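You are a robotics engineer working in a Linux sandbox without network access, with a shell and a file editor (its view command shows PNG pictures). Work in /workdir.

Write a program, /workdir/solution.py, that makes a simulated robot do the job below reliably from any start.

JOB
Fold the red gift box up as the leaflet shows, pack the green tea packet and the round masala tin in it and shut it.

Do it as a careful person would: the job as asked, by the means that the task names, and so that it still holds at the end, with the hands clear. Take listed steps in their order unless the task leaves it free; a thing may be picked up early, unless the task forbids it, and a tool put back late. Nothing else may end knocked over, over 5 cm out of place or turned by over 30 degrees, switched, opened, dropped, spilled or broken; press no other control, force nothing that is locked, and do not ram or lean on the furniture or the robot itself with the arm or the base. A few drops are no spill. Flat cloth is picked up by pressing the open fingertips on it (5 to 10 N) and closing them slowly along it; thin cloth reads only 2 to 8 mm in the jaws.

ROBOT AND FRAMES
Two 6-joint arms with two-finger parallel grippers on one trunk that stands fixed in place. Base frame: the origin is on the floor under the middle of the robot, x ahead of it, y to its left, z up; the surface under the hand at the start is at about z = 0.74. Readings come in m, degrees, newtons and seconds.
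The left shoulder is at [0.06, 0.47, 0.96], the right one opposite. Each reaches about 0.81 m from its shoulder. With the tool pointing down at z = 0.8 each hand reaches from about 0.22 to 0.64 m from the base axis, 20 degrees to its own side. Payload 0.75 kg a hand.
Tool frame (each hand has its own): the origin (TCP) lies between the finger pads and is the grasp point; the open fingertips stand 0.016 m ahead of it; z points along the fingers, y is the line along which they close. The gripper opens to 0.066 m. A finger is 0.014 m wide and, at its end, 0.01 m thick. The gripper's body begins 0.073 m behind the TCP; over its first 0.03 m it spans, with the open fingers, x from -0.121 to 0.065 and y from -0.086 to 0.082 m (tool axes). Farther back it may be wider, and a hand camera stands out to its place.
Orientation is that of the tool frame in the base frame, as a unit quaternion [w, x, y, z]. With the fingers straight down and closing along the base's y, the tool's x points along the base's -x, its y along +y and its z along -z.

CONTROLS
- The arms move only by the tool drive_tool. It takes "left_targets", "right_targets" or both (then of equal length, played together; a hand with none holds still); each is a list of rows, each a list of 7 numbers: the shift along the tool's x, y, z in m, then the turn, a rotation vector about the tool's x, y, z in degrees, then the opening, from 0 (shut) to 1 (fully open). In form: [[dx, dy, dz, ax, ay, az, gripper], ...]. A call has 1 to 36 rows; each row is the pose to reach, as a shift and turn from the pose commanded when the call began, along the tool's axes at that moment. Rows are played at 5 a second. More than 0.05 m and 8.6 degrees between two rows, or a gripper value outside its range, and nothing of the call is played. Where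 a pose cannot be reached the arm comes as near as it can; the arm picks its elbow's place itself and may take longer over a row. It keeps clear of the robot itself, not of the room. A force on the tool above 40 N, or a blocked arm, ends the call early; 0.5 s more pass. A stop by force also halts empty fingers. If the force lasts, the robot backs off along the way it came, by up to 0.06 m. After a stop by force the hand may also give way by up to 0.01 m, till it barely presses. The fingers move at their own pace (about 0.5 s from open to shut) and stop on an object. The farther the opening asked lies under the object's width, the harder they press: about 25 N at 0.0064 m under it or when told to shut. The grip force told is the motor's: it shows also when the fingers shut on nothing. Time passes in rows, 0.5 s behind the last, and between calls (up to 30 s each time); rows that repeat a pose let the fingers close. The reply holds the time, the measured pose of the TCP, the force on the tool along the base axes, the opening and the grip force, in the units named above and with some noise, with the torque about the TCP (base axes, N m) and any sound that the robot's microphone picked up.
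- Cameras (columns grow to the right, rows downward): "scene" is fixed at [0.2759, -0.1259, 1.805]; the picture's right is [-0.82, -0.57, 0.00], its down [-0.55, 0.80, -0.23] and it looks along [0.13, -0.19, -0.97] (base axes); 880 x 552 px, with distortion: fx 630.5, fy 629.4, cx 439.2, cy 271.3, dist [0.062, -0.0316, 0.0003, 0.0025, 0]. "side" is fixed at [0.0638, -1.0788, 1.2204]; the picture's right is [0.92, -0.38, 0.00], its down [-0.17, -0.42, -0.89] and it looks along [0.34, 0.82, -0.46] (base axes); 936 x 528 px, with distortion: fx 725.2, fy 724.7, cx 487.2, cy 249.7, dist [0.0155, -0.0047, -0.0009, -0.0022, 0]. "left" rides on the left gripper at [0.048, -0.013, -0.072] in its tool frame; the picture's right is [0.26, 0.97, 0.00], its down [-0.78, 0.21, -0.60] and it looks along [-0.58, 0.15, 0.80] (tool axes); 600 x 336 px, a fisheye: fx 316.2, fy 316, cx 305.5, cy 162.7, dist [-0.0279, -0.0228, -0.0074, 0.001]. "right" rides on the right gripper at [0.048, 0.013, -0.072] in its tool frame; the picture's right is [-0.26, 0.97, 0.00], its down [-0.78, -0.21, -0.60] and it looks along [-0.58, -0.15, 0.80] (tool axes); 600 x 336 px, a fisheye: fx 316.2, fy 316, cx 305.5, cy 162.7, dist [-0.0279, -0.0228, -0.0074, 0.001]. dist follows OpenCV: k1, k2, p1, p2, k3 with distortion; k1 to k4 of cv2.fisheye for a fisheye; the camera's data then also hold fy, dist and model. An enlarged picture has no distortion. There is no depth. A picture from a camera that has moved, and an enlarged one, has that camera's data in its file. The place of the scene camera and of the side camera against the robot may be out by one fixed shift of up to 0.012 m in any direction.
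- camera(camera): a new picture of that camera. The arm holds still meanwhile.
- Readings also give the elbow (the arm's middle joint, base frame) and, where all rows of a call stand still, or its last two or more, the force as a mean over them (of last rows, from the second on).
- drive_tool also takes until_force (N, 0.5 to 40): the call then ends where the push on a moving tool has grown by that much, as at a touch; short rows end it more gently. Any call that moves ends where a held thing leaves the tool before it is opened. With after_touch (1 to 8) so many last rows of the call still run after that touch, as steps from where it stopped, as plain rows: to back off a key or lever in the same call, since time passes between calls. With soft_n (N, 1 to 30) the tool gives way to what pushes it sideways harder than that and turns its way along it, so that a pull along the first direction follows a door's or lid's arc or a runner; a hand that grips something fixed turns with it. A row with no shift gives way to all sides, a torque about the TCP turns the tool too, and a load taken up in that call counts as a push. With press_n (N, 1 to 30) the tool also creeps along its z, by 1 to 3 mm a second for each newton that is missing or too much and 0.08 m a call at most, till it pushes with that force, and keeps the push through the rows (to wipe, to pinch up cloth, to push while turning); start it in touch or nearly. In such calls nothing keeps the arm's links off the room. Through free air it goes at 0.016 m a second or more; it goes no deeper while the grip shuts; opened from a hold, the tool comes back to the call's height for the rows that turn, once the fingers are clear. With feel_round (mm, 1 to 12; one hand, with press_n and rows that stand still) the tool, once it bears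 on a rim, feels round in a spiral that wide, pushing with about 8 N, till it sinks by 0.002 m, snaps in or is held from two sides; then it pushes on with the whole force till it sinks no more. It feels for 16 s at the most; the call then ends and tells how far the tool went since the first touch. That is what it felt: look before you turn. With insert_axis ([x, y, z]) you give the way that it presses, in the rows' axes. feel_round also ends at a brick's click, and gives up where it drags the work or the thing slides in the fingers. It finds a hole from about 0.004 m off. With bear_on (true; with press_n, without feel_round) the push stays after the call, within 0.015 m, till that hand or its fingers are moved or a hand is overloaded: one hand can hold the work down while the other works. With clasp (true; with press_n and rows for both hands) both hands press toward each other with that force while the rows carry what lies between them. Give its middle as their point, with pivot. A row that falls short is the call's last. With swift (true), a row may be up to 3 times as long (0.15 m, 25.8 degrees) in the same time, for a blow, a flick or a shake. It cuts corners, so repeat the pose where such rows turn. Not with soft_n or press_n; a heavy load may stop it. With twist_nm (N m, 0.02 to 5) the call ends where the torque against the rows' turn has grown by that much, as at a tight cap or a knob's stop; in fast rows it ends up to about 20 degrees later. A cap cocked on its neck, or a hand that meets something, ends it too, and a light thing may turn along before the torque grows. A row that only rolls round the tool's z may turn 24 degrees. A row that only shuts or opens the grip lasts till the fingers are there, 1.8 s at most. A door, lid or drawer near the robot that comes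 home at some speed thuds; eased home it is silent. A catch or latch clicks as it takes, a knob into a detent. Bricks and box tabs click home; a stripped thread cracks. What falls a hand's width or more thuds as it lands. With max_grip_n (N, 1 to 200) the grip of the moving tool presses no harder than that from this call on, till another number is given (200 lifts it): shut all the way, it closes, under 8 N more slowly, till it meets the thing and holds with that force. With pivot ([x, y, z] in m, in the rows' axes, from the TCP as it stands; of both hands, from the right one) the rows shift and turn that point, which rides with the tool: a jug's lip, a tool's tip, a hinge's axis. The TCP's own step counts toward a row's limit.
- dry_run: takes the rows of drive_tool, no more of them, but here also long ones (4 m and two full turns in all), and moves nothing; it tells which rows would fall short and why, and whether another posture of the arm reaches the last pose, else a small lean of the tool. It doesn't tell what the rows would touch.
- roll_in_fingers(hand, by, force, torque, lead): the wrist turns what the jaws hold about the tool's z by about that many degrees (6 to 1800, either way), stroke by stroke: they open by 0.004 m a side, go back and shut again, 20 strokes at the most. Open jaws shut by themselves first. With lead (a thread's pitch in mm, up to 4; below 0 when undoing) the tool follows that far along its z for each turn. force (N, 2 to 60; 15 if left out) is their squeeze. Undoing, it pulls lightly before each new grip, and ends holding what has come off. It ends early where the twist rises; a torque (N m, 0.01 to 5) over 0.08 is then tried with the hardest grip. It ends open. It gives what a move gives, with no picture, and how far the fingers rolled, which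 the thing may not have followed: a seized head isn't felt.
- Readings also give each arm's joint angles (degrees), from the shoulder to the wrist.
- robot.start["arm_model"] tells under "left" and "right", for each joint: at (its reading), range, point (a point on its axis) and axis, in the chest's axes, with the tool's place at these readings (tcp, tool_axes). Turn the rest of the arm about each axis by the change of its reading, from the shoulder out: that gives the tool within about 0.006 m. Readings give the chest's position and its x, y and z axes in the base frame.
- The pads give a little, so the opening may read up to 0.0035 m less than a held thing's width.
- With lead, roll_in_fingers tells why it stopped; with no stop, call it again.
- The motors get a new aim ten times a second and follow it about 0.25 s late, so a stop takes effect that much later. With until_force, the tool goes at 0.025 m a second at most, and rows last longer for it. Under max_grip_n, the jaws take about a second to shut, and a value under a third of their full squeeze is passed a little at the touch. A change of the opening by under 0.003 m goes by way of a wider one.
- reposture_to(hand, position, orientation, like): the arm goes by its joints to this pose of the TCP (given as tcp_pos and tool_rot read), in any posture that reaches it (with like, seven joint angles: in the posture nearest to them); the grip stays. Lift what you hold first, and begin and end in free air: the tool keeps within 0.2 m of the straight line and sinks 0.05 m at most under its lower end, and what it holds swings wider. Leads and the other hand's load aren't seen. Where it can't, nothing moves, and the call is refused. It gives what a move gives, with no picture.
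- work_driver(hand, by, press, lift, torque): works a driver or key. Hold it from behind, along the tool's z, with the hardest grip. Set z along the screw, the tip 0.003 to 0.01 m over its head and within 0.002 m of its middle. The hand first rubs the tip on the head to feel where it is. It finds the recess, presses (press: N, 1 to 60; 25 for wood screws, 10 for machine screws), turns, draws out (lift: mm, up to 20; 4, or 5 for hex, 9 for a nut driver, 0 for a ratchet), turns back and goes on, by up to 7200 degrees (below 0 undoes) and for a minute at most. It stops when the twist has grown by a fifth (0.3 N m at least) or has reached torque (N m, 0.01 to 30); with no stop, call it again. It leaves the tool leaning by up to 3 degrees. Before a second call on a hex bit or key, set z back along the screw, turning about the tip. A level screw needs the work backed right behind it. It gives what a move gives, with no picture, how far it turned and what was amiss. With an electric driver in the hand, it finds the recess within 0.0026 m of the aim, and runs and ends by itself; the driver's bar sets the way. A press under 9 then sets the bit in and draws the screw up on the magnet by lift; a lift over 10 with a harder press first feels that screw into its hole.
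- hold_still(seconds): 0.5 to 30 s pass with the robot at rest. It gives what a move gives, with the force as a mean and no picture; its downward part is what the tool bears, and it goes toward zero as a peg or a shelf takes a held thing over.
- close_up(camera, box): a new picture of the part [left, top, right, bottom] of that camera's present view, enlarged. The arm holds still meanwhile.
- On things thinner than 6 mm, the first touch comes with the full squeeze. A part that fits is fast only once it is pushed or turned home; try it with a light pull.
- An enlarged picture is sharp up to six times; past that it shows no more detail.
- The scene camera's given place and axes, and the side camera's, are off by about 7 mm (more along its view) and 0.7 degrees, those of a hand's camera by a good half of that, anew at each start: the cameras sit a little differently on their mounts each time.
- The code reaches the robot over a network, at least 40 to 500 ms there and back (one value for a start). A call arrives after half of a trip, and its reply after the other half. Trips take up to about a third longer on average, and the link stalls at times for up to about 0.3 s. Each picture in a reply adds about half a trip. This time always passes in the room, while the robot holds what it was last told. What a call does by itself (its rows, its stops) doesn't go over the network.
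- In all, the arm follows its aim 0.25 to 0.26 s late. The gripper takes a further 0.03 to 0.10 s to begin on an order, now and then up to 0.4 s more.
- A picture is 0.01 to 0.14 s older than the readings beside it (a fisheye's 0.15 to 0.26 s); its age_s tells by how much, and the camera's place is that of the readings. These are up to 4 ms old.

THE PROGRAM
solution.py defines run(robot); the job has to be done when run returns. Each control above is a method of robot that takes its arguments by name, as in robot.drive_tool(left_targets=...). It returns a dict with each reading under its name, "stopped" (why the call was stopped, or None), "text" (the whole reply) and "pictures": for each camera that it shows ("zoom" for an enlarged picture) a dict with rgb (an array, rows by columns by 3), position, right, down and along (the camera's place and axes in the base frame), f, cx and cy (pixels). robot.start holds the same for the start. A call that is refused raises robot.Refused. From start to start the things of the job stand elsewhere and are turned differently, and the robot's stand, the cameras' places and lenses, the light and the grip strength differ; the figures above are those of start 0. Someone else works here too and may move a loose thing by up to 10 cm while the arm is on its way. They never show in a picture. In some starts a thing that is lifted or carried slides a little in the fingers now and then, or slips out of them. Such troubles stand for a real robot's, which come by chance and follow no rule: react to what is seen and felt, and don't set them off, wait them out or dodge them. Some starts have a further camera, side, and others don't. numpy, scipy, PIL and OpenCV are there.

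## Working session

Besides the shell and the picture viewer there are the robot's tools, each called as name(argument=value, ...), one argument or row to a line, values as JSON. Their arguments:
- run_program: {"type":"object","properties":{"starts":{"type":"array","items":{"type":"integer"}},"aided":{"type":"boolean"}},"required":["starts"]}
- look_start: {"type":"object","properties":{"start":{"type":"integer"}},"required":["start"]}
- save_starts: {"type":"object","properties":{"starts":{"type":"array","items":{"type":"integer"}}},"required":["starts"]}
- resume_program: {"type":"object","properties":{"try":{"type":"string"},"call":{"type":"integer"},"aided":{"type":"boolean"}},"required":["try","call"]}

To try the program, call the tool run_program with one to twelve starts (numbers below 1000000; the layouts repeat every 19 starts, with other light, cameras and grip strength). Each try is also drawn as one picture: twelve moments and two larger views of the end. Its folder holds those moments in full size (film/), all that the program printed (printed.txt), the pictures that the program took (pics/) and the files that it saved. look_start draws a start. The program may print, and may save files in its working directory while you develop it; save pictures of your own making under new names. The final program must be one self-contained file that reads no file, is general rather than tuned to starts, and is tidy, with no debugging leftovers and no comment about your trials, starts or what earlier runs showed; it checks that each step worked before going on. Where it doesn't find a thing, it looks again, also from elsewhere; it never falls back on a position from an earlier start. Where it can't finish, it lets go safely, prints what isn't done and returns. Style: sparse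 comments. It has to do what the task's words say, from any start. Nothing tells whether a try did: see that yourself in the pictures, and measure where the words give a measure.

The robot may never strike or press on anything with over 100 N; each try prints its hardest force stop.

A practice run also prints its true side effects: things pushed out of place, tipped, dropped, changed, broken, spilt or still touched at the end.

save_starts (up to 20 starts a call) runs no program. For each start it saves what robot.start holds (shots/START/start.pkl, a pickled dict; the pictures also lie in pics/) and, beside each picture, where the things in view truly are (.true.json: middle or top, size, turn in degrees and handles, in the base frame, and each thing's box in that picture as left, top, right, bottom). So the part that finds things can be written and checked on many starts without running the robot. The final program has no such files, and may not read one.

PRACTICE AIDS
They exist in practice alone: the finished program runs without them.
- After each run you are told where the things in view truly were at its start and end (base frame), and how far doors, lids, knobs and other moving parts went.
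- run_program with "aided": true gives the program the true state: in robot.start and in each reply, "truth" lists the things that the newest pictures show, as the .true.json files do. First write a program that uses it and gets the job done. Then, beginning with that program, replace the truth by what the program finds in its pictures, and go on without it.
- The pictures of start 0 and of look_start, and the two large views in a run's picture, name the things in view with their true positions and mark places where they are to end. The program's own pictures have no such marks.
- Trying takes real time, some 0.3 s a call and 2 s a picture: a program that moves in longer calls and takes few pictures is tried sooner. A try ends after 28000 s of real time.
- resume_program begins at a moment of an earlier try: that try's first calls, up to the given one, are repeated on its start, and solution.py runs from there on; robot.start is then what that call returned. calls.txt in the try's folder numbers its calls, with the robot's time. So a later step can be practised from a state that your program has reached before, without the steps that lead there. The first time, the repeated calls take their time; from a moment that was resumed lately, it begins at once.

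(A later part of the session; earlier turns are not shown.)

run_program(
  starts=[4,16,15,11],
  aided=true,
)

```text
start 4: the program ran to its end; ended at 336 s after 167 calls; force stops 4, the hardest at 45 N; side effects: tea mailer is still touched; picture: runs/071_start4/film.png
truly, at the start (base frame, m): red gift box middle [0.424, -0.071, 0.747], turned -139.0 degrees; green tea packet middle [0.298, 0.289, 0.754], turned -87.0 degrees; red gift box inside top [0.426, -0.074, 0.748], turned -139.0 degrees; round masala tin middle [0.539, 0.296, 0.754], turned 106.0 degrees; red gift box right front ear middle [0.287, -0.078, 0.747], turned to -0.0 degrees (shut 90.0, open 0.0); red gift box left front ear middle [0.452, 0.063, 0.747], turned to -0.0 degrees (shut 90.0, open 0.0); red gift box right outer wall middle [0.336, -0.146, 0.747], turned to 0.0 degrees (shut 90.0, open 0.0); red gift box right wall top middle [0.312, -0.166, 0.747], turned to -0.0 degrees (shut 90.0, open 0.0); red gift box front wall middle [0.369, -0.007, 0.747], turned to 0.0 degrees (shut 90.0, open 0.0); red gift box right inner wall middle [0.289, -0.186, 0.747], turned to -0.0 degrees (shut 90.0, open 0.0); red gift box right back ear middle [0.396, -0.205, 0.747], turned to 0.0 degrees (shut 90.0, open 0.0); grey work board middle [0.453, -0.003, 0.743], turned -91.0 degrees; red gift box left wall top middle [0.535, 0.024, 0.747], turned to -0.0 degrees (shut 90.0, open 0.0); red gift box left outer wall middle [0.511, 0.004, 0.747], turned to 0.0 degrees (shut 90.0, open 0.0); red gift box left inner wall middle [0.558, 0.044, 0.747], turned to -0.0 degrees (shut 90.0, open 0.0); red gift box back wall middle [0.479, -0.136, 0.747], turned to -0.0 degrees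 (shut 90.0, open 0.0)
truly, at the end (base frame, m): red gift box middle [0.423, -0.071, 0.747], turned -138.0 degrees; green tea packet middle [0.298, 0.289, 0.754], turned -87.0 degrees; red gift box inside top [0.426, -0.074, 0.748], turned -138.0 degrees; round masala tin middle [0.539, 0.296, 0.754], turned 106.0 degrees; red gift box front wall middle [0.367, -0.008, 0.747], turned to 0.1 degrees (shut 90.0, open 0.0); red gift box right front ear middle [0.287, -0.08, 0.747], turned to 0.1 degrees (shut 90.0, open 0.0); red gift box right outer wall middle [0.337, -0.147, 0.747], turned to 0.1 degrees (shut 90.0, open 0.0); grey work board middle [0.453, -0.004, 0.743], turned -91.0 degrees; red gift box right wall top middle [0.314, -0.168, 0.747], turned to 0.0 degrees (shut 90.0, open 0.0); red gift box right inner wall middle [0.291, -0.189, 0.747], turned to -0.0 degrees (shut 90.0, open 0.0); red gift box left front ear middle [0.449, 0.063, 0.747], turned to 0.0 degrees (shut 90.0, open 0.0); red gift box back wall middle [0.48, -0.135, 0.747], turned to -0.0 degrees (shut 90.0, open 0.0); red gift box right back ear middle [0.398, -0.205, 0.747], turned to 0.1 degrees (shut 90.0, open 0.0); red gift box left outer wall middle [0.509, 0.005, 0.747], turned to 0.1 degrees (shut 90.0, open 0.0); red gift box left wall top middle [0.533, 0.026, 0.747], turned to -0.1 degrees (shut 90.0, open 0.0); red gift box left back ear middle [0.559, -0.061, 0.747], turned to 0.0 degrees (shut 90.0, open 0.0)
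truly, parts that move: red gift box right front ear turns from 90 (shut) to 0 (open) degrees: -0 at the start, -0 to 0.1 on the way, 0.1 at the end; red gift box left front ear turns from 90 (shut) to 0 (open) degrees: -0 at the start, -0 to -0 on the way, 0 at the end; red gift box right outer wall turns from 90 (shut) to 0 (open) degrees: 0 at the start, 0 to 0.2 on the way, 0.1 at the end; red gift box right wall top turns from 90 (shut) to 0 (open) degrees: -0 at the start, -0 to -0 on the way, 0 at the end; red gift box front wall turns from 90 (shut) to 0 (open) degrees: 0 at the start, 0 to 0.6 on the way, 0.1 at the end; red gift box right inner wall turns from 90 (shut) to 0 (open) degrees: -0 at the start, -0 to -0 on the way, -0 at the end; red gift box right back ear turns from 90 (shut) to 0 (open) degrees: 0 at the start, 0 to 0.1 on the way, 0.1 at the end; red gift box left wall top turns from 90 (shut) to 0 (open) degrees: -0 at the start, -0.1 to -0 on the way, -0.1 at the end

start 16: the program ran to its end; ended at 407 s after 221 calls; force stops 1, the hardest at 40 N; side effects: none; picture: runs/071_start16/film.png
truly, at the start (base frame, m): red gift box middle [0.384, -0.132, 0.747], turned -90.0 degrees; green tea packet middle [0.448, 0.246, 0.754], turned 20.0 degrees; red gift box inside top [0.388, -0.132, 0.748], turned -90.0 degrees; round masala tin middle [0.346, 0.259, 0.754], turned 31.0 degrees; red gift box front wall middle [0.299, -0.132, 0.747], turned to 0.0 degrees (shut 90.0, open 0.0); red gift box right front ear middle [0.301, -0.24, 0.747], turned to -0.0 degrees (shut 90.0, open 0.0); red gift box left front ear middle [0.301, -0.024, 0.747], turned to -0.0 degrees (shut 90.0, open 0.0); red gift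 box left inner wall middle [0.384, 0.045, 0.747], turned to -0.0 degrees (shut 90.0, open 0.0); red gift box right outer wall middle [0.384, -0.247, 0.747], turned to 0.0 degrees (shut 90.0, open 0.0); red gift box left outer wall middle [0.384, -0.017, 0.747], turned to 0.0 degrees (shut 90.0, open 0.0); grey work board middle [0.457, -0.132, 0.743], turned -90.0 degrees; red gift box back wall middle [0.469, -0.132, 0.747], turned to -0.0 degrees (shut 90.0, open 0.0); red gift box left wall top middle [0.384, 0.014, 0.747], turned to -0.0 degrees (shut 90.0, open 0.0); red gift box right wall top middle [0.384, -0.278, 0.747], turned to -0.0 degrees (shut 90.0, open 0.0); red gift box right back ear middle [0.467, -0.24, 0.747], turned to 0.0 degrees (shut 90.0, open 0.0); red gift box left back ear middle [0.467, -0.024, 0.747], turned to 0.0 degrees (shut 90.0, open 0.0)
truly, at the end (base frame, m): red gift box middle [0.373, -0.123, 0.747], turned -106.0 degrees; green tea packet middle [0.448, 0.246, 0.754], turned 20.0 degrees; red gift box inside top [0.377, -0.124, 0.748], turned -106.0 degrees; round masala tin middle [0.346, 0.259, 0.754], turned 31.0 degrees; red gift box front wall middle [0.317, -0.107, 0.775], turned to 84.7 degrees (shut 90.0, open 0.0); red gift box left front ear middle [0.345, -0.003, 0.774], turned to -1.2 degrees (shut 90.0, open 0.0); red gift box right front ear middle [0.287, -0.211, 0.774], turned to -1.2 degrees (shut 90.0, open 0.0); red gift box tuck flap middle [0.452, -0.145, 0.939], turned to 0.1 degrees (shut 90.0, open 0.0); red gift box lid middle [0.442, -0.142, 0.859], turned to 0.6 degrees (shut 90.0, open 0.0); red gift box left lid wing middle [0.469, -0.047, 0.86], turned to 0.6 degrees (shut 90.0, open 0.0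); red gift box left outer wall middle [0.404, -0.012, 0.747], turned to 0.2 degrees (shut 90.0, open 0.0); red gift box right lid wing middle [0.415, -0.238, 0.86], turned to 0.8 degrees (shut 90.0, open 0.0); red gift box back wall middle [0.431, -0.139, 0.776], turned to 81.7 degrees (shut 90.0, open 0.0); red gift box left wall top middle [0.413, 0.018, 0.747], turned to 0.1 degrees (shut 90.0, open 0.0); red gift box left back ear middle [0.46, -0.035, 0.774], turned to -1.2 degrees (shut 90.0, open 0.0); red gift box right outer wall middle [0.342, -0.233, 0.747], turned to 0.3 degrees (shut 90.0, open 0.0)
truly, parts that move: red gift box front wall turns from 90 (shut) to 0 (open) degrees: 0 at the start, 0 to 144.4 on the way, 84.7 at the end; red gift box right front ear turns from 90 (shut) to 0 (open) degrees: -0 at the start, -7.3 to -0 on the way, -1.2 at the end; red gift box left front ear turns from 90 (shut) to 0 (open) degrees: -0 at the start, -7.3 to 0.1 on the way, -1.2 at the end; red gift box left inner wall turns from 90 (shut) to 0 (open) degrees: -0 at the start, -0 to 0.2 on the way, 0.1 at the end; red gift box right outer wall turns from 90 (shut) to 0 (open) degrees: 0 at the start, 0 to 0.8 on the way, 0.3 at the end; red gift box left outer wall turns from 90 (shut) to 0 (open) degrees: 0 at the start, -0.1 to 0.3 on the way, 0.2 at the end; red gift box back wall turns from 90 (shut) to 0 (open) degrees: -0 at the start, -0.4 to 145.6 on the way, 81.7 at the end; red gift box left wall top turns from 90 (shut) to 0 (open) degrees: -0 at the start, -0.1 to 0.1 on the way, 0.1 at the end

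start 15: the program ran to its end; ended at 440 s after 244 calls; force stops 1, the hardest at 43 N; side effects: none; picture: runs/071_start15/film.png
truly, at the start (base frame, m): red gift box middle [0.458, -0.163, 0.747], turned 153.0 degrees; green tea packet middle [0.392, 0.211, 0.754], turned 59.0 degrees; red gift box inside top [0.456, -0.166, 0.748], turned 153.0 degrees; round masala tin middle [0.31, 0.088, 0.754], turned 177.0 degrees; red gift box back wall middle [0.418, -0.238, 0.747], turned to -0.0 degrees (shut 90.0, open 0.0); red gift box right back ear middle [0.323, -0.187, 0.747], turned to 0.0 degrees (shut 90.0, open 0.0); red gift box lid middle [0.38, -0.313, 0.747], turned to -0.0 degrees (shut 90.0, open 0.0); grey work board middle [0.453, -0.165, 0.743], turned -89.0 degrees; red gift box right lid wing middle [0.291, -0.269, 0.747], turned to 0.0 degrees (shut 90.0, open 0.0); red gift box right outer wall middle [0.355, -0.11, 0.747], turned to 0.0 degrees (shut 90.0, open 0.0); red gift box left back ear middle [0.515, -0.287, 0.747], turned to 0.0 degrees (shut 90.0, open 0.0); red gift box right wall top middle [0.328, -0.096, 0.747], turned to -0.0 degrees (shut 90.0, open 0.0); red gift box left lid wing middle [0.467, -0.36, 0.747], turned to 0.0 degrees (shut 90.0, open 0.0); red gift box right front ear middle [0.4, -0.039, 0.747], turned to -0.0 degrees (shut 90.0, open 0.0); red gift box tuck flap middle [0.343, -0.384, 0.747], turned to -0.0 degrees (shut 90.0, open 0.0); red gift box left outer wall middle [0.56, -0.216, 0.747], turned to 0.0 degrees (shut 90.0, open 0.0)
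truly, at the end (base frame, m): red gift box middle [0.401, -0.103, 0.747], turned -113.0 degrees; green tea packet middle [0.392, 0.211, 0.754], turned 59.0 degrees; red gift box inside top [0.404, -0.104, 0.748], turned -113.0 degrees; round masala tin middle [0.31, 0.088, 0.754], turned 177.0 degrees; red gift box front wall middle [0.345, -0.079, 0.775], turned to 81.6 degrees (shut 90.0, open 0.0); red gift box right front ear middle [0.302, -0.178, 0.774], turned to -1.2 degrees (shut 90.0, open 0.0); red gift box lid middle [0.466, -0.131, 0.859], turned to 0.4 degrees (shut 90.0, open 0.0); red gift box right lid wing middle [0.427, -0.222, 0.861], turned to 0.9 degrees (shut 90.0, open 0.0); red gift box tuck flap middle [0.476, -0.135, 0.939], turned to 0.0 degrees (shut 90.0, open 0.0); red gift box left front ear middle [0.388, 0.02, 0.774], turned to -0.9 degrees (shut 90.0, open 0.0); red gift box back wall middle [0.456, -0.127, 0.776], turned to 81.9 degrees (shut 90.0, open 0.0); red gift box right outer wall middle [0.355, -0.209, 0.747], turned to 0.4 degrees (shut 90.0, open 0.0); red gift box right back ear middle [0.413, -0.226, 0.774], turned to 1.1 degrees (shut 90.0, open 0.0); red gift box left lid wing middle [0.505, -0.04, 0.861], turned to 1.2 degrees (shut 90.0, open 0.0); red gift box right wall top middle [0.343, -0.237, 0.747], turned to 0.0 degrees (shut 90.0, open 0.0); grey work board middle [0.452, -0.165, 0.743], turned -89.0 degrees
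truly, parts that move: red gift box back wall turns from 90 (shut) to 0 (open) degrees: -0 at the start, -0.2 to 145.8 on the way, 81.9 at the end; red gift box right back ear turns from 90 (shut) to 0 (open) degrees: 0 at the start, -27.1 to 64.5 on the way, 1.1 at the end; red gift box lid turns from 90 (shut) to 0 (open) degrees: -0 at the start, -0 to 0.4 on the way, 0.4 at the end; red gift box right lid wing turns from 90 (shut) to 0 (open) degrees: 0 at the start, 0 to 0.9 on the way, 0.9 at the end; red gift box right outer wall turns from 90 (shut) to 0 (open) degrees: 0 at the start, -0.1 to 0.7 on the way, 0.4 at the end; red gift box left back ear turns from 90 (shut) to 0 (open) degrees: 0 at the start, -13.5 to 1.4 on the way, -1.2 at the end; red gift box right wall top turns from 90 (shut) to 0 (open) degrees: -0 at the start, -0 to -0 on the way, 0 at the end; red gift box left lid wing turns from 90 (shut) to 0 (open) degrees: 0 at the start, 0 to 1.4 on the way, 1.2 at the end

start 11: the program ran to its end; ended at 138 s after 45 calls; force stops 0; side effects: none; picture: runs/071_start11/film.png
truly, at the start (base frame, m): red gift box middle [0.348, -0.203, 0.747], turned -70.0 degrees; green tea packet middle [0.442, 0.135, 0.754], turned 155.0 degrees; red gift box inside top [0.352, -0.201, 0.748], turned -70.0 degrees; round masala tin middle [0.287, 0.202, 0.754], turned -25.0 degrees; red gift box right outer wall middle [0.387, -0.311, 0.747], turned to 0.0 degrees (shut 90.0, open 0.0); red gift box right wall top middle [0.397, -0.34, 0.747], turned to -0.0 degrees (shut 90.0, open 0.0); red gift box right back ear middle [0.463, -0.276, 0.747], turned to 0.0 degrees (shut 90.0, open 0.0); red gift box right inner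 wall middle [0.408, -0.369, 0.747], turned to -0.0 degrees (shut 90.0, open 0.0); red gift box right front ear middle [0.306, -0.333, 0.747], turned to -0.0 degrees (shut 90.0, open 0.0); red gift box back wall middle [0.428, -0.174, 0.747], turned to -0.0 degrees (shut 90.0, open 0.0); red gift box front wall middle [0.268, -0.231, 0.747], turned to 0.0 degrees (shut 90.0, open 0.0); red gift box right lid wing middle [0.542, -0.238, 0.747], turned to 0.0 degrees (shut 90.0, open 0.0); grey work board middle [0.406, -0.134, 0.743], turned -90.0 degrees; red gift box lid middle [0.507, -0.146, 0.747], turned to -0.0 degrees (shut 90.0, open 0.0); red gift box left inner wall middle [0.288, -0.036, 0.747], turned to -0.0 degrees (shut 90.0, open 0.0); red gift box left outer wall middle [0.309, -0.094, 0.747], turned to 0.0 degrees (shut 90.0, open 0.0)
truly, at the end (base frame, m): red gift box middle [0.333, -0.211, 0.747], turned -70.0 degrees; green tea packet middle [0.442, 0.135, 0.754], turned 155.0 degrees; red gift box inside top [0.337, -0.209, 0.748], turned -70.0 degrees; round masala tin middle [0.287, 0.202, 0.754], turned -25.0 degrees; red gift box left wall top middle [0.284, -0.073, 0.747], turned to 0.5 degrees (shut 90.0, open 0.0); red gift box left outer wall middle [0.295, -0.102, 0.747], turned to 0.0 degrees (shut 90.0, open 0.0); red gift box left inner wall middle [0.274, -0.044, 0.747], turned to 0.0 degrees (shut 90.0, open 0.0); red gift box left front ear middle [0.218, -0.137, 0.747], turned to 0.0 degrees (shut 90.0, open 0.0); red gift box left back ear middle [0.376, -0.081, 0.747], turned to 0.0 degrees (shut 90.0, open 0.0); grey work board middle [0.406, -0.134, 0.743], turned -90.0 degrees; red gift box front wall middle [0.253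, -0.239, 0.747], turned to 0.1 degrees (shut 90.0, open 0.0); red gift box back wall middle [0.413, -0.182, 0.747], turned to -0.0 degrees (shut 90.0, open 0.0); red gift box left lid wing middle [0.461, -0.06, 0.747], turned to 0.1 degrees (shut 90.0, open 0.0); red gift box right inner wall middle [0.392, -0.378, 0.747], turned to 0.1 degrees (shut 90.0, open 0.0); red gift box right wall top middle [0.382, -0.348, 0.747], turned to 0.1 degrees (shut 90.0, open 0.0); red gift box lid middle [0.492, -0.154, 0.747], turned to 0.0 degrees (shut 90.0, open 0.0)
truly, parts that move: red gift box right outer wall turns from 90 (shut) to 0 (open) degrees: 0 at the start, -0.1 to 0 on the way, -0.1 at the end; red gift box right wall top turns from 90 (shut) to 0 (open) degrees: -0 at the start, -0.2 to 0.1 on the way, 0.1 at the end; red gift box right back ear turns from 90 (shut) to 0 (open) degrees: 0 at the start, 0 to 0 on the way, 0 at the end; red gift box right inner wall turns from 90 (shut) to 0 (open) degrees: -0 at the start, -0 to 0.2 on the way, 0.1 at the end; red gift box right front ear turns from 90 (shut) to 0 (open) degrees: -0 at the start, -0 to -0 on the way, -0 at the end; red gift box back wall turns from 90 (shut) to 0 (open) degrees: -0 at the start, -0 to -0 on the way, -0 at the end; red gift box front wall turns from 90 (shut) to 0 (open) degrees: 0 at the start, 0 to 0.1 on the way, 0.1 at the end; red gift box right lid wing turns from 90 (shut) to 0 (open) degrees: 0 at the start, 0 to 0 on the way, 0 at the end
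```

```bash
cd /workdir; for d in runs/07[1-4]*; do echo $d; cut -c1-190 $d/log.txt; done
```

```text
runs/071_start11
WARM /workdir/calib/11.pkl
STEP 1 clear_place call 6 t8
   thing 8 mas 480 0 score 0.83 err [-1.1  0.1  0. ]
   thing 9 mas 24 0 score 0.99 err [-1.  -0.4  0. ]
   thing 11 tea 480 0 score 0.55 err [-2.5  1.   0.9]
   thing 12 tea 24 0 score 1.00 err [-0.4 -1.5 -0.2]
STEP 2 get_ready left call 12 t14
STEP 3 raise_front call 12 t14
   thing 13 mas 120 0 score 0.83 err [-1.5  0.4  0. ]
   thing 13 tea 120 0 score 0.54 err [ 1.2 -1.4  0.9]
  TROUBLE 13 the box can't be slid to a place where the hands reach it ['raise_front', 'bring', 'plan', 'plan_station']
   look 17 t58 495/525 e -0.3 0.4 -0.0  | 
STEP 3 raise_front call 17 t58
   thing 18 mas 120 0 score 0.83 err [-1.4  0.5  0. ]
   thing 18 tea 120 0 score 0.54 err [-2.1  0.8  0.9]
  slide 18 left [-115.    0.    4.] 0 right [175.   0.   4.] 0 [  0.349  -0.199 -69.745] [  0.315  -0.24  -90.   ]
   glance 25 t89 293/372 e -0.0 0.3 -0.0  
  TEXT 29 left hand out of reach, approached as far as the arm can: row 2 (row 2: the arm would meet the robot's body; short by 0.013 m and 1.0 degrees)
  TROUBLE 29 a hand fell short of its aim ['raise_front', 'bring', 'slide', 'slide', 'move']
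   look 39 t107 492/536 e 0.3 0.1 -0.2  | 
STEP 3 raise_front call 39 t107
   thing 40 mas 120 0 score 0.49 err [-1.2 -0.   0. ]
   thing 40 tea 120 0 score 0.56 err [-2.7  1.   0.9]
  TROUBLE 40 the box can't be slid to a place where the hands reach it ['raise_front', 'bring', 'plan', 'plan_station']
   look 44 t137 488/528 e 0.1 0.2 -0.3  | 
STEP 3 raise_front call 44 t137
   thing 45 mas 120 0 score 0.48 err [-1.1  0.1  0. ]
   thing 45 tea 120 0 score 0.56 err [ 0.9 -0.9  0.9]
  TROUBLE 45 the box can't be slid to a place where the hands reach it ['raise_front', 'bring', 'plan', 'plan_station']
HALT
END 45 t137 
runs/071_start15
WARM /workdir/calib/15.pkl
STEP 1 clear_place call 6 t8
   thing 8 mas 480 0 score 0.56 err [-2.1 -1.2  0. ]
   thing 9 mas 24 0 score 0.97 err [-0.6 -0.4  0. ]
   thing 11 tea 480 0 score 0.68 err [-3.1 -0.4 -0.1]
   thing 12 tea 24 0 score 1.00 err [-1.6 -0.3 -0.1]
STEP 2 get_ready left call 12 t14
STEP 3 raise_front call 12 t14
   thing 13 mas 120 0 score 0.56 err [-1.8 -0.9  0. ]
   thing 13 tea 120 0 score 0.70 err [-2.8 -0.2 -0.1]
  slide 13 right [-115.    0.    4.] 0 [  0.461  -0.16  153.146] [  0.405  -0.24  157.5  ]
   glance 17 t39 317/325 e -0.1 -0.1 -0.0  
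   look 26 t53 449/452 e -1.5 -0.6 0.7  | 
  slid off by [-4.5 -9.   3.3]
   glance 30 t57 408/451 e -1.0 -0.7 0.7  
   look 48 t90 473/481 e -2.3 -0.5 0.6  | 
STEP 3 raise_front call 48 t90
   glance 52 t96 411/451 e -1.3 -0.7 0.6  
   look 72 t130 472/484 e -2.2 -0.7 -0.1  | 
STEP 3 raise_front call 72 t130
   glance 76 t136 410/451 e -1.2 -0.5 -0.1  
   look 91 t166 477/492 e -1.8 -0.9 0.2  | f7
STEP 3 raise_front call 91 t166
   glance 95 t173 402/440 e -0.8 -1.1 0.3  
   look 113 t201 477/485 e -1.2 -0.7 0.2  | f20
STEP 3 raise_front call 113 t201
   glance 117 t207 392/432 e -0.5 -0.8 0.3  
  STOP 131 stopped in row 26 (right hand): the force on the tool passed its limit at 43 N (the readings are from after th
  TROUBLE 132 a hand was stopped ['raise_front', 'lift_flap', 'go', 'move', 'play']
   look 139 t240 458/469 e -1.7 -0.2 0.4  | f33
STEP 3 raise_front call 139 t240
   glance 143 t246 422/452 e -2.2 0.1 0.5  
   look 155 t272 549/633 e -2.7 0.0 0.3  | f84
STEP 3 raise_front call 155 t272
STEP 4 raise_back call 155 t272
   thing 156 mas 120 0 score 0.38 err [-1.6 -0.7  0. ]
   thing 160 mas 480 0 score 0.56 err [-2.1 -1.2  0. ]
   thing 161 mas 24 0 score 0.98 err [-1.3 -1.1  0. ]
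   thing 161 tea 120 0 score 0.68 err [-3.3 -0.7 -0.1]
  slide 161 right [-28. -60.  38.] 0 [  0.389  -0.276 166.493] [  0.33  -0.18 255.  ]
   glance 165 t287 413/469 e -1.9 -0.4 0.5  
   look 174 t304 445/473 e 0.9 1.4 0.2  | f83
  slid off by [ 3.8 -1.5  0.4]
   glance 178 t310 368/379 e 1.3 1.4 0.2  
   look 197 t338 529/567 e 0.7 0.9 -0.0  | f83 be+8
STEP 4 raise_back call 197 t338
   glance 201 t342 377/385 e 0.8 1.0 0.0  
   look 214 t367 588/665 e 0.9 1.6 0.7  | f83 be+29
STEP 4 raise_back call 214 t367
   glance 219 t376 441/479 e 0.5 1.5 0.7  
   look 231 t409 488/516 e 0.5 0.8 0.8  | f83 b84 be--14
STEP 4 raise_back call 231 t409
STEP 5 crease_side 1 call 231 t409
   thing 232 tea 120 0 score 0.70 err [-3.2 -0.6 -0.1]
   thing 232 mas 120 0 score 0.55 err [-1.8 -1.   0. ]
  slide 232 right [ 28. -61.  38.] 0 [  0.336  -0.174 257.937] [  0.405  -0.1   247.5  ]
   glance 238 t426 406/463 e 0.6 1.4 0.8  
Traceback (most recent call last):
  File "solution.py", line 2237, in run
    d=warm(robot); d.work(1)
                   ~~~~~~^^^
  File "solution.py", line 2104, in work
    self.achieve(step, *args)
    ~~~~~~~~~~~~^^^^^^^^^^^^^
  File "solution.py", line 2209, in achieve
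    return super().achieve(logged,*args,**k)
           ~~~~~~~~~~~~~~~^^^^^^^^^^^^^^^^^^
  File "solution.py", line 2066, in achieve
    if step(*args):
       ~~~~^^^^^^^
  File "solution.py", line 2204, in logged
    try: return step(*a)
                ~~~~^^^^
  File "solution.py", line 1806, in crease_side
    self.to_side(s)
    ~~~~~~~~~~~~^^^
  File "solution.py", line 1798, in to_side
    self.bring([side_team(s, ears, s < 0 or not ears, holder)], (0.37, -0.14, -98) if s > 0 else (0.39, -0.14, 85))
    ~~~~~~~~~~^^^^^^^^^^^^^^^^^^^^^^^^^^^^^^^^^^^^^^^^^^^^^^^^^^^^^^^^^^^^^^^^^^^^^^^^^^^^^^^^^^^^^^^^^^^^^^^^^^^^^
  File "solution.py", line 1615, in bring
    self.slide(*slide)
    ~~~~~~~~~~^^^^^^^^
  File "solution.py", line 2193, in slide
    note('  slide',s.robot.n,*['%s %s %d'%(h,g[0][0].round(),g[1]) for h,g in grips.items()],way[0],way[-1]); super().slide(grips,way)
                                                                                                              ~~~~~~~~~~~~~^^^^^^^^^^^
  File "solution.py", line 1597, in slide
    self.look()
    ~~~~~~~~~^^
  File "solution.py", line 2174, in look
    try: return super().look(*a,**k)
                ~~~~~~~~~~~~^^^^^^^^
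  File "solution.py", line 1519, in look
    unsure = self.unsure + [between("lid", self.angle("lid") - 10, self.angle("lid") + 10, 2)] * (self.angle("back") > 20)
                           ~~~~~~~~~~~~~~~~~~~~~~~~~~~~~~~~~~~~~~~~~~~~~~~~~~~~~~~~~~~~~~~~~~~~^~~~~~~~~~~~~~~~~~~~~~~~~~~
TypeError: can't multiply sequence by non-int of type 'numpy.bool'

END 244 t440 f82 b82
runs/071_start16
WARM /workdir/calib/16.pkl
STEP 1 clear_place call 6 t9
   thing 8 mas 480 0 score 0.79 err [0.7 1.8 0. ]
   thing 9 mas 24 0 score 0.95 err [ 0.2 -0.1  0. ]
   thing 11 tea 480 0 score 0.65 err [ 1.4  0.1 -1.1]
   thing 12 tea 24 0 score 1.00 err [ 0.2 -0.4 -0.2]
STEP 2 get_ready left call 12 t16
STEP 3 raise_front call 12 t16
   thing 13 mas 120 0 score 0.79 err [1.  1.4 0. ]
   thing 13 tea 120 0 score 0.67 err [ 1.   0.4 -1.1]
  slide 13 left [-175.    0.    4.] 0 right [  0. 170.   4.] 0 [  0.386  -0.128 -89.616] [   0.375   -0.12  -127.5  ]
   glance 19 t39 289/291 e -1.0 0.2 0.1  
   look 30 t59 456/507 e 0.2 -0.1 -0.2  | 
  slid off by [  0.2 -14.7   6.6]
   glance 34 t65 355/360 e 0.9 -0.4 -0.2  
  STOP 46 stopped in row 1 (right hand): the force on the tool passed its limit at 40 N (the readings are from after the
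  TROUBLE 47 a hand was stopped ['raise_front', 'lift_flap', 'go', 'move', 'play']
   look 54 t87 549/555 e 0.1 0.5 0.3  | 
STEP 3 raise_front call 54 t87
   glance 58 t93 360/370 e 1.1 -0.6 0.3  
   look 78 t127 555/559 e 0.0 -0.3 -0.3  | f18
STEP 3 raise_front call 78 t127
   glance 82 t133 351/362 e 0.7 -0.6 -0.3  
   look 101 t165 553/555 e -0.6 -0.4 0.5  | f38
STEP 3 raise_front call 101 t165
   glance 105 t172 428/436 e 0.4 -0.7 0.4  
   look 117 t199 391/460 e 0.5 0.1 -0.1 f-7  | f83
STEP 3 raise_front call 117 t199
   glance 121 t204 431/459 e -0.0 -0.3 -0.1 f-7 FIXED 
   look 132 t229 404/467 e 1.1 0.3 0.5 f-9 FIXED | f86
STEP 3 raise_front call 132 t229
STEP 4 raise_back call 132 t229
   thing 133 mas 120 0 score 0.78 err [1.2 1.5 0. ]
   thing 133 tea 120 0 score 0.66 err [ 1.2 -0.1 -0.1]
  slide 133 right [ 28. -59.  38.] 0 [   0.377   -0.133 -122.193] [   0.33   -0.18 -105.  ]
   glance 137 t237 421/427 e 0.5 -0.2 0.5  
   look 146 t253 538/565 e -0.4 0.5 0.3  | f86
  slid off by [ 1.2  0.5 -0.3]
   glance 150 t259 455/496 e 0.1 1.5 0.3  
   look 168 t290 570/603 e -0.7 1.1 -0.4  | f86 be+8
STEP 4 raise_back call 168 t290
   glance 172 t297 460/494 e -0.1 1.3 -0.4  
   look 189 t329 582/617 e -0.6 1.0 0.4  | f86 be+31
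STEP 4 raise_back call 189 t329
   glance 195 t340 529/579 e -0.4 0.7 0.4  
   look 209 t377 521/561 e -0.5 -0.1 0.0  | f86 b84 be+3 be--13
STEP 4 raise_back call 209 t377
STEP 5 crease_side 1 call 209 t377
   thing 210 mas 120 0 score 0.79 err [0.7 1.6 0. ]
   thing 210 tea 120 0 score 0.65 err [ 1.4  0.  -1.1]
  slide 210 right [-28. -59.  38.] 0 [   0.335   -0.169 -101.669] [   0.375   -0.12  -105.   ]
   glance 216 t394 259/264 e 0.5 -0.2 0.1  
Traceback (most recent call last):
  File "solution.py", line 2237, in run
    d=warm(robot); d.work(1)
                   ~~~~~~^^^
  File "solution.py", line 2104, in work
    self.achieve(step, *args)
    ~~~~~~~~~~~~^^^^^^^^^^^^^
  File "solution.py", line 2209, in achieve
    return super().achieve(logged,*args,**k)
           ~~~~~~~~~~~~~~~^^^^^^^^^^^^^^^^^^
  File "solution.py", line 2066, in achieve
    if step(*args):
       ~~~~^^^^^^^
  File "solution.py", line 2204, in logged
    try: return step(*a)
                ~~~~^^^^
  File "solution.py", line 1806, in crease_side
    self.to_side(s)
    ~~~~~~~~~~~~^^^
  File "solution.py", line 1798, in to_side
    self.bring([side_team(s, ears, s < 0 or not ears, holder)], (0.37, -0.14, -98) if s > 0 else (0.39, -0.14, 85))
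    ~~~~~~~~~~^^^^^^^^^^^^^^^^^^^^^^^^^^^^^^^^^^^^^^^^^^^^^^^^^^^^^^^^^^^^^^^^^^^^^^^^^^^^^^^^^^^^^^^^^^^^^^^^^^^^^
  File "solution.py", line 1615, in bring
    self.slide(*slide)
    ~~~~~~~~~~^^^^^^^^
  File "solution.py", line 2193, in slide
    note('  slide',s.robot.n,*['%s %s %d'%(h,g[0][0].round(),g[1]) for h,g in grips.items()],way[0],way[-1]); super().slide(grips,way)
                                                                                                              ~~~~~~~~~~~~~^^^^^^^^^^^
  File "solution.py", line 1597, in slide
    self.look()
    ~~~~~~~~~^^
  File "solution.py", line 2174, in look
    try: return super().look(*a,**k)
                ~~~~~~~~~~~~^^^^^^^^
  File "solution.py", line 1519, in look
    unsure = self.unsure + [between("lid", self.angle("lid") - 10, self.angle("lid") + 10, 2)] * (self.angle("back") > 20)
                           ~~~~~~~~~~~~~~~~~~~~~~~~~~~~~~~~~~~~~~~~~~~~~~~~~~~~~~~~~~~~~~~~~~~~^~~~~~~~~~~~~~~~~~~~~~~~~~~
TypeError: can't multiply sequence by non-int of type 'numpy.bool'

END 221 t407 f85 b82 be+3
runs/071_start4
WARM /workdir/calib/4.pkl
STEP 1 clear_place call 6 t11
   thing 8 mas 480 0 score 0.54 err [-2.5  2.   0. ]
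   thing 9 mas 24 0 score 0.95 err [-2.4  0.8  0. ]
   thing 11 tea 480 0 score 0.70 err [-2.8  0.2 -0.9]
   thing 12 tea 24 0 score 1.00 err [-2.  -1.  -0.9]
STEP 2 get_ready left call 12 t19
STEP 3 raise_front call 12 t19
   glance 16 t35 418/431 e 0.0 -0.2 -0.1  
  STOP 32 stopped in row 2 (right hand): the force on the tool passed its limit at 45 N (the readings are from after the
  TROUBLE 33 a hand was stopped ['raise_front', 'lift_flap', 'go', 'move', 'play']
   look 40 t83 538/552 e -0.5 0.5 0.1  | 
STEP 3 raise_front call 40 t83
   glance 44 t89 416/417 e -0.6 -0.1 0.1  
   look 64 t132 549/556 e -0.1 -0.2 0.3  | 
STEP 3 raise_front call 64 t132
   glance 68 t138 414/415 e -0.1 -0.0 0.3  
  STOP 85 stopped in row 2 (right hand): the force on the tool passed its limit at 43 N (the readings are from after the
  TROUBLE 86 a hand was stopped ['raise_front', 'lift_flap', 'go', 'move', 'play']
   look 93 t187 542/557 e -0.6 -0.2 0.5  | 
STEP 3 raise_front call 93 t187
   glance 97 t193 416/426 e -0.9 -0.4 0.5  
  STOP 114 stopped in row 2 (right hand): the force on the tool passed its limit at 43 N (the readings are from after the
  TROUBLE 115 a hand was stopped ['raise_front', 'lift_flap', 'go', 'move', 'play']
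   look 122 t242 526/543 e -0.9 0.2 0.5  | 
STEP 3 raise_front call 122 t242
   glance 126 t248 416/422 e -0.9 0.2 0.6  
   look 145 t290 554/558 e -0.9 -0.3 0.0  | 
STEP 3 raise_front call 145 t290
   glance 149 t297 417/418 e -0.5 -0.6 0.0  
  STOP 166 stopped in row 2 (right hand): the force on the tool passed its limit at 43 N (the readings are from after the
  TROUBLE 167 a hand was stopped ['raise_front', 'lift_flap', 'go', 'move', 'play']
HALT
END 167 t336 
```

```bash
cd /workdir; sed -n 1,48p runs/071_start4/trace.txt | cut -c1-60 | awk '{print $1,$2,$4,$6,$7,$8,$9,$10}' | paste - - - ; echo; awk '$1>=30 && $1<=135 {print $1,$4,$6,$7,$8,$9,$10}' runs/071_start15/trace.txt | paste - - - - | cut -c1-150; awk '$1>=34 && $1<=100 {print $1,$4,$6,$7,$8,$9,$10}' runs/071_start16/trace.txt | paste - - - - | cut -c1-150
```

```text
3 5 7 5 -2 2 w65.9/0 [0.424,	4 9 15 4 1 2 w65.9/0 [0.424,	5 11 0 5 1 2 w65.9/0 [0.424,
7 15 0 4 2 1 w65.9/0 [0.424,	10 19 0 3 2 0 w65.9/0 [0.424,	13 34 18 -5 -7 2 w65.9/0 [0.424,
14 35 0 -4 -7 1 w65.9/0 [0.424,	17 38 1 -1 -1 2 w65.9/0 [0.424,	18 39 1 1 3 -4 w65.9/0 [0.424,
19 40 1 -1 -2 2 w65.9/0 [0.424,	20 42 2 -4 -7 2 w65.9/0 [0.424,	21 43 1 1 3 2 w65.9/0 [0.424,
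22 44 1 0 2 -3 w65.9/0 [0.424,	23 46 1 3 5 -2 w65.9/0 [0.424,	24 48 5 0 -2 24 w65.5/0 [0.424,
25 49 1 4 4 12 w65.8/0 [0.424,	26 50 1 2 4 15 w65.9/0 [0.424,	27 51 1 2 2 18 w65.9/0 [0.424,
28 52 1 5 7 22 w65.9/0 [0.424,	29 60 6 2 3 22 w64.1/9 [0.423,	30 68 36 -4 2 34 w50.7/0 [0.423,
31 70 0 -2 2 34 w51.1/0 [0.423,	32 72 8 1 0 1 w56.2/0 [0.423,	33 73 1 -2 0 -3 w65.9/0 [0.424,
34 74 2 0 -2 -4 w65.9/0 [0.425,	35 76 3 3 3 -3 w65.9/0 [0.425,	36 78 5 -1 0 -4 w65.9/0 [0.425,
37 82 13 -3 -13 -2 w65.9/0 [0.425,	38 83 0 -3 -13 -2 w65.9/0 [0.425,	41 88 6 6 9 -2 w65.9/0 [0.425,
42 89 0 5 8 -2 w65.9/0 [0.425,	45 92 1 -2 -4 0 w65.9/0 [0.425,	46 93 1 0 -1 2 w65.9/0 [0.425,
47 95 1 1 0 2 w65.9/0 [0.425,	48 96 1 -4 -6 1 w65.9/0 [0.425,	49 97 2 -4 -7 1 w65.9/0 [0.425,
50 98 1 -3 -5 2 w65.9/0 [0.425,	51 100 1 5 8 -4 w65.9/0 [0.425,	52 101 1 6 8 -3 w65.9/0 [0.425,
53 103 5 0 -3 24 w65.4/0 [0.425,	54 104 1 2 4 15 w65.7/0 [0.425,	55 105 1 0 2 15 w65.7/0 [0.425,
56 106 1 2 5 21 w65.6/0 [0.425,	57 114 6 -2 -2 20 w63.2/9 [0.425,	58 122 36 -2 0 30 w46.9/0 [0.424,
59 124 0 -2 0 30 w46.3/0 [0.424,	60 127 7 -1 0 -4 w65.5/0 [0.424,	61 130 12 0 0 -3 w65.5/0 [0.424,

31 1 4 3 -1 w66.0/0 [0.395,	32 1 -4 -4 0 w66.0/0 [0.395,	33 2 -5 -5 2 w66.0/0 [0.395,	34 1 -6 -5 2 w66.0/0 [0.395,
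35 1 1 1 -4 w66.0/0 [0.395,	36 1 0 1 3 w66.0/0 [0.395,	37 5 -1 -1 23 w64.9/0 [0.395,	38 1 2 0 11 w65.6/0 [0.395,
39 1 4 4 16 w65.6/0 [0.395,	40 1 3 3 20 w65.6/0 [0.395,	41 6 3 4 20 w63.6/7 [0.395,	42 36 -1 3 18 w47.6/0 [0.393,
43 0 0 4 18 w47.5/0 [0.393,	44 7 4 2 -4 w66.1/0 [0.393,	45 16 3 3 0 w66.1/0 [0.393,	46 0 4 3 1 w66.1/0 [0.393,
49 13 -5 -5 1 w66.1/0 [0.393,	50 0 -5 -4 2 w66.1/0 [0.393,	53 1 4 3 -2 w66.1/0 [0.393,	54 1 -5 -6 2 w66.1/0 [0.393,
55 1 -6 -3 2 w66.1/0 [0.393,	56 1 0 1 -4 w66.1/0 [0.393,	57 2 -4 -5 2 w66.1/0 [0.393,	58 1 -4 -6 2 w66.1/0 [0.393,
59 1 6 4 -5 w66.1/0 [0.393,	60 1 5 5 -4 w66.1/0 [0.393,	61 5 -2 -2 21 w65.4/0 [0.393,	62 1 4 3 8 w66.0/0 [0.393,
63 1 5 4 16 w65.5/0 [0.393,	64 1 6 6 21 w65.7/0 [0.393,	65 6 3 4 23 w62.9/9 [0.393,	66 36 -1 2 22 w47.1/0 [0.39,
67 0 -1 3 23 w47.2/0 [0.39,	68 7 4 3 -5 w65.4/0 [0.39,	69 16 4 3 1 w65.4/0 [0.39,	70 0 3 3 0 w65.4/0 [0.39,
73 13 -6 -5 1 w65.4/0 [0.39,	74 0 -4 -4 1 w65.4/0 [0.39,	77 1 6 5 -3 w65.4/0 [0.39,	78 1 2 2 2 w65.4/0 [0.39,
79 2 -5 -5 2 w65.4/0 [0.39,	80 5 -4 -5 22 w64.6/0 [0.39,	81 1 3 4 11 w64.8/0 [0.39,	82 1 4 6 15 w64.7/0 [0.39,
83 1 6 6 19 w64.6/0 [0.39,	84 6 4 5 21 w61.6/7 [0.39,	85 36 -5 0 30 w46.8/0 f7	86 0 -7 -1 29 w46.9/0 f7
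87 7 4 3 -4 w66.1/0 f7	88 16 3 3 1 w66.1/0 f7	89 0 3 2 0 w66.1/0 f7	92 13 -4 -4 2 w66.1/0 f7
93 0 -5 -4 1 w66.1/0 f7	96 1 4 4 -2 w66.1/0 f7	97 1 0 -1 -4 w66.1/0 f7	98 2 1 1 2 w66.1/0 f7
99 1 -3 -3 1 w66.1/0 f7	100 1 -6 -3 2 w66.1/0 f7	101 1 7 5 -4 w66.1/0 f7	102 5 0 -1 23 w66.0/0 f7
103 1 2 2 13 w66.1/0 f7	104 1 1 0 18 w66.0/0 f7	105 1 1 2 22 w66.0/0 f7	106 6 2 1 23 w61.6/8 f7
107 18 1 4 21 w57.9/6 f45	108 0 0 5 17 w57.3/7 f45	109 7 4 3 -4 w66.2/0 f20	110 15 4 3 1 w66.2/0 f20
111 0 3 3 1 w66.2/0 f20	114 13 -5 -4 1 w66.2/0 f20	115 0 -5 -4 1 w66.2/0 f20	118 1 4 1 -1 w66.2/0 f20
119 1 6 4 -3 w66.2/0 f20	120 1 0 2 -3 w66.2/0 f20	121 2 0 2 3 w66.2/0 f20	122 1 -5 -4 1 w66.2/0 f20
123 1 2 2 -3 w66.2/0 f20	124 1 -5 -4 1 w66.2/0 f20	125 5 1 4 22 w65.8/0 f20	126 1 6 6 11 w65.7/0 f20
127 1 5 6 17 w65.6/0 f20	128 1 4 4 18 w65.3/0 f20	129 1 6 8 22 w65.4/0 f20	130 6 2 3 24 w59.8/9 f20
131 26 -1 0 2 w47.4/1 f57	132 1 0 -1 -4 w66.1/0 f57	133 2 2 0 -2 w42.0/2 f59	134 3 4 2 -4 w54.7/0 f33
135 5 4 2 -5 w54.7/0 f33			
35 1 4 7 -2 w66.2/0 [0.373,	36 1 -3 -4 1 w66.2/0 [0.373,	37 1 1 1 2 w66.2/0 [0.373,	38 2 1 0 2 w66.2/0 [0.373,
39 1 2 1 3 w66.2/0 [0.373,	40 5 3 2 23 w65.4/0 [0.373,	41 1 3 3 17 w65.4/0 [0.373,	42 1 3 5 17 w65.4/0 [0.373,
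43 1 0 1 16 w65.4/0 [0.373,	44 1 1 1 18 w65.4/0 [0.373,	45 1 3 3 21 w65.4/0 [0.373,	46 6 -1 0 -2 w64.9/2 [0.373,
47 1 0 0 -2 w0.0/26 [0.373,	48 2 2 2 -3 w54.2/0 [0.376,	49 3 3 5 -3 w65.8/0 [0.376,	50 5 1 -1 -4 w65.8/0 [0.376,
51 10 7 2 0 w65.8/0 [0.376,	52 0 7 2 -1 w65.8/0 [0.376,	55 10 -5 -7 1 w65.8/0 [0.376,	56 0 -5 -7 2 w65.8/0 [0.376,
59 1 6 8 -1 w65.8/0 [0.376,	60 1 0 0 2 w65.8/0 [0.376,	61 1 -2 -2 2 w65.8/0 [0.376,	62 1 -2 -1 2 w65.8/0 [0.376,
63 2 1 1 2 w65.8/0 [0.376,	64 1 -3 -4 1 w65.8/0 [0.376,	65 1 0 0 -3 w65.8/0 [0.376,	66 1 4 6 -3 w65.8/0 [0.376,
67 5 -1 -4 20 w65.8/0 [0.376,	68 1 -1 -1 17 w65.8/0 [0.376,	69 1 3 4 19 w65.8/0 [0.376,	70 1 -1 0 21 w65.8/0 [0.376,
71 6 -1 0 22 w60.8/9 [0.375,	72 36 -11 -7 29 w57.5/8 f42	73 0 -10 -4 27 w57.7/8 f42	74 7 -1 0 -4 w66.0/0 f18
75 8 7 1 -1 w66.0/0 f18	76 0 6 3 -1 w66.0/0 f18	79 9 -5 -6 2 w66.0/0 f18	80 0 -4 -7 1 w66.0/0 f18
83 1 5 8 -3 w66.0/0 f18	84 1 1 2 2 w66.0/0 f18	85 1 -5 -7 1 w66.0/0 f18	86 1 -4 -4 1 w66.0/0 f18
87 2 1 1 1 w66.0/0 f18	88 1 4 4 -3 w66.0/0 f18	89 1 2 4 -3 w66.0/0 f18	90 1 4 8 -4 w66.0/0 f18
91 5 -1 0 21 w65.7/0 f18	92 1 -2 -1 19 w65.9/0 f18	93 1 0 1 21 w65.9/0 f18	94 6 2 2 21 w60.6/9 f18
95 26 -14 -10 32 w51.7/7 f73	96 0 -13 -9 31 w51.5/7 f73	97 7 -1 0 -3 w65.6/0 f38	98 8 6 2 -1 w65.6/0 f38
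99 0 6 2 -2 w65.6/0 f38			
```

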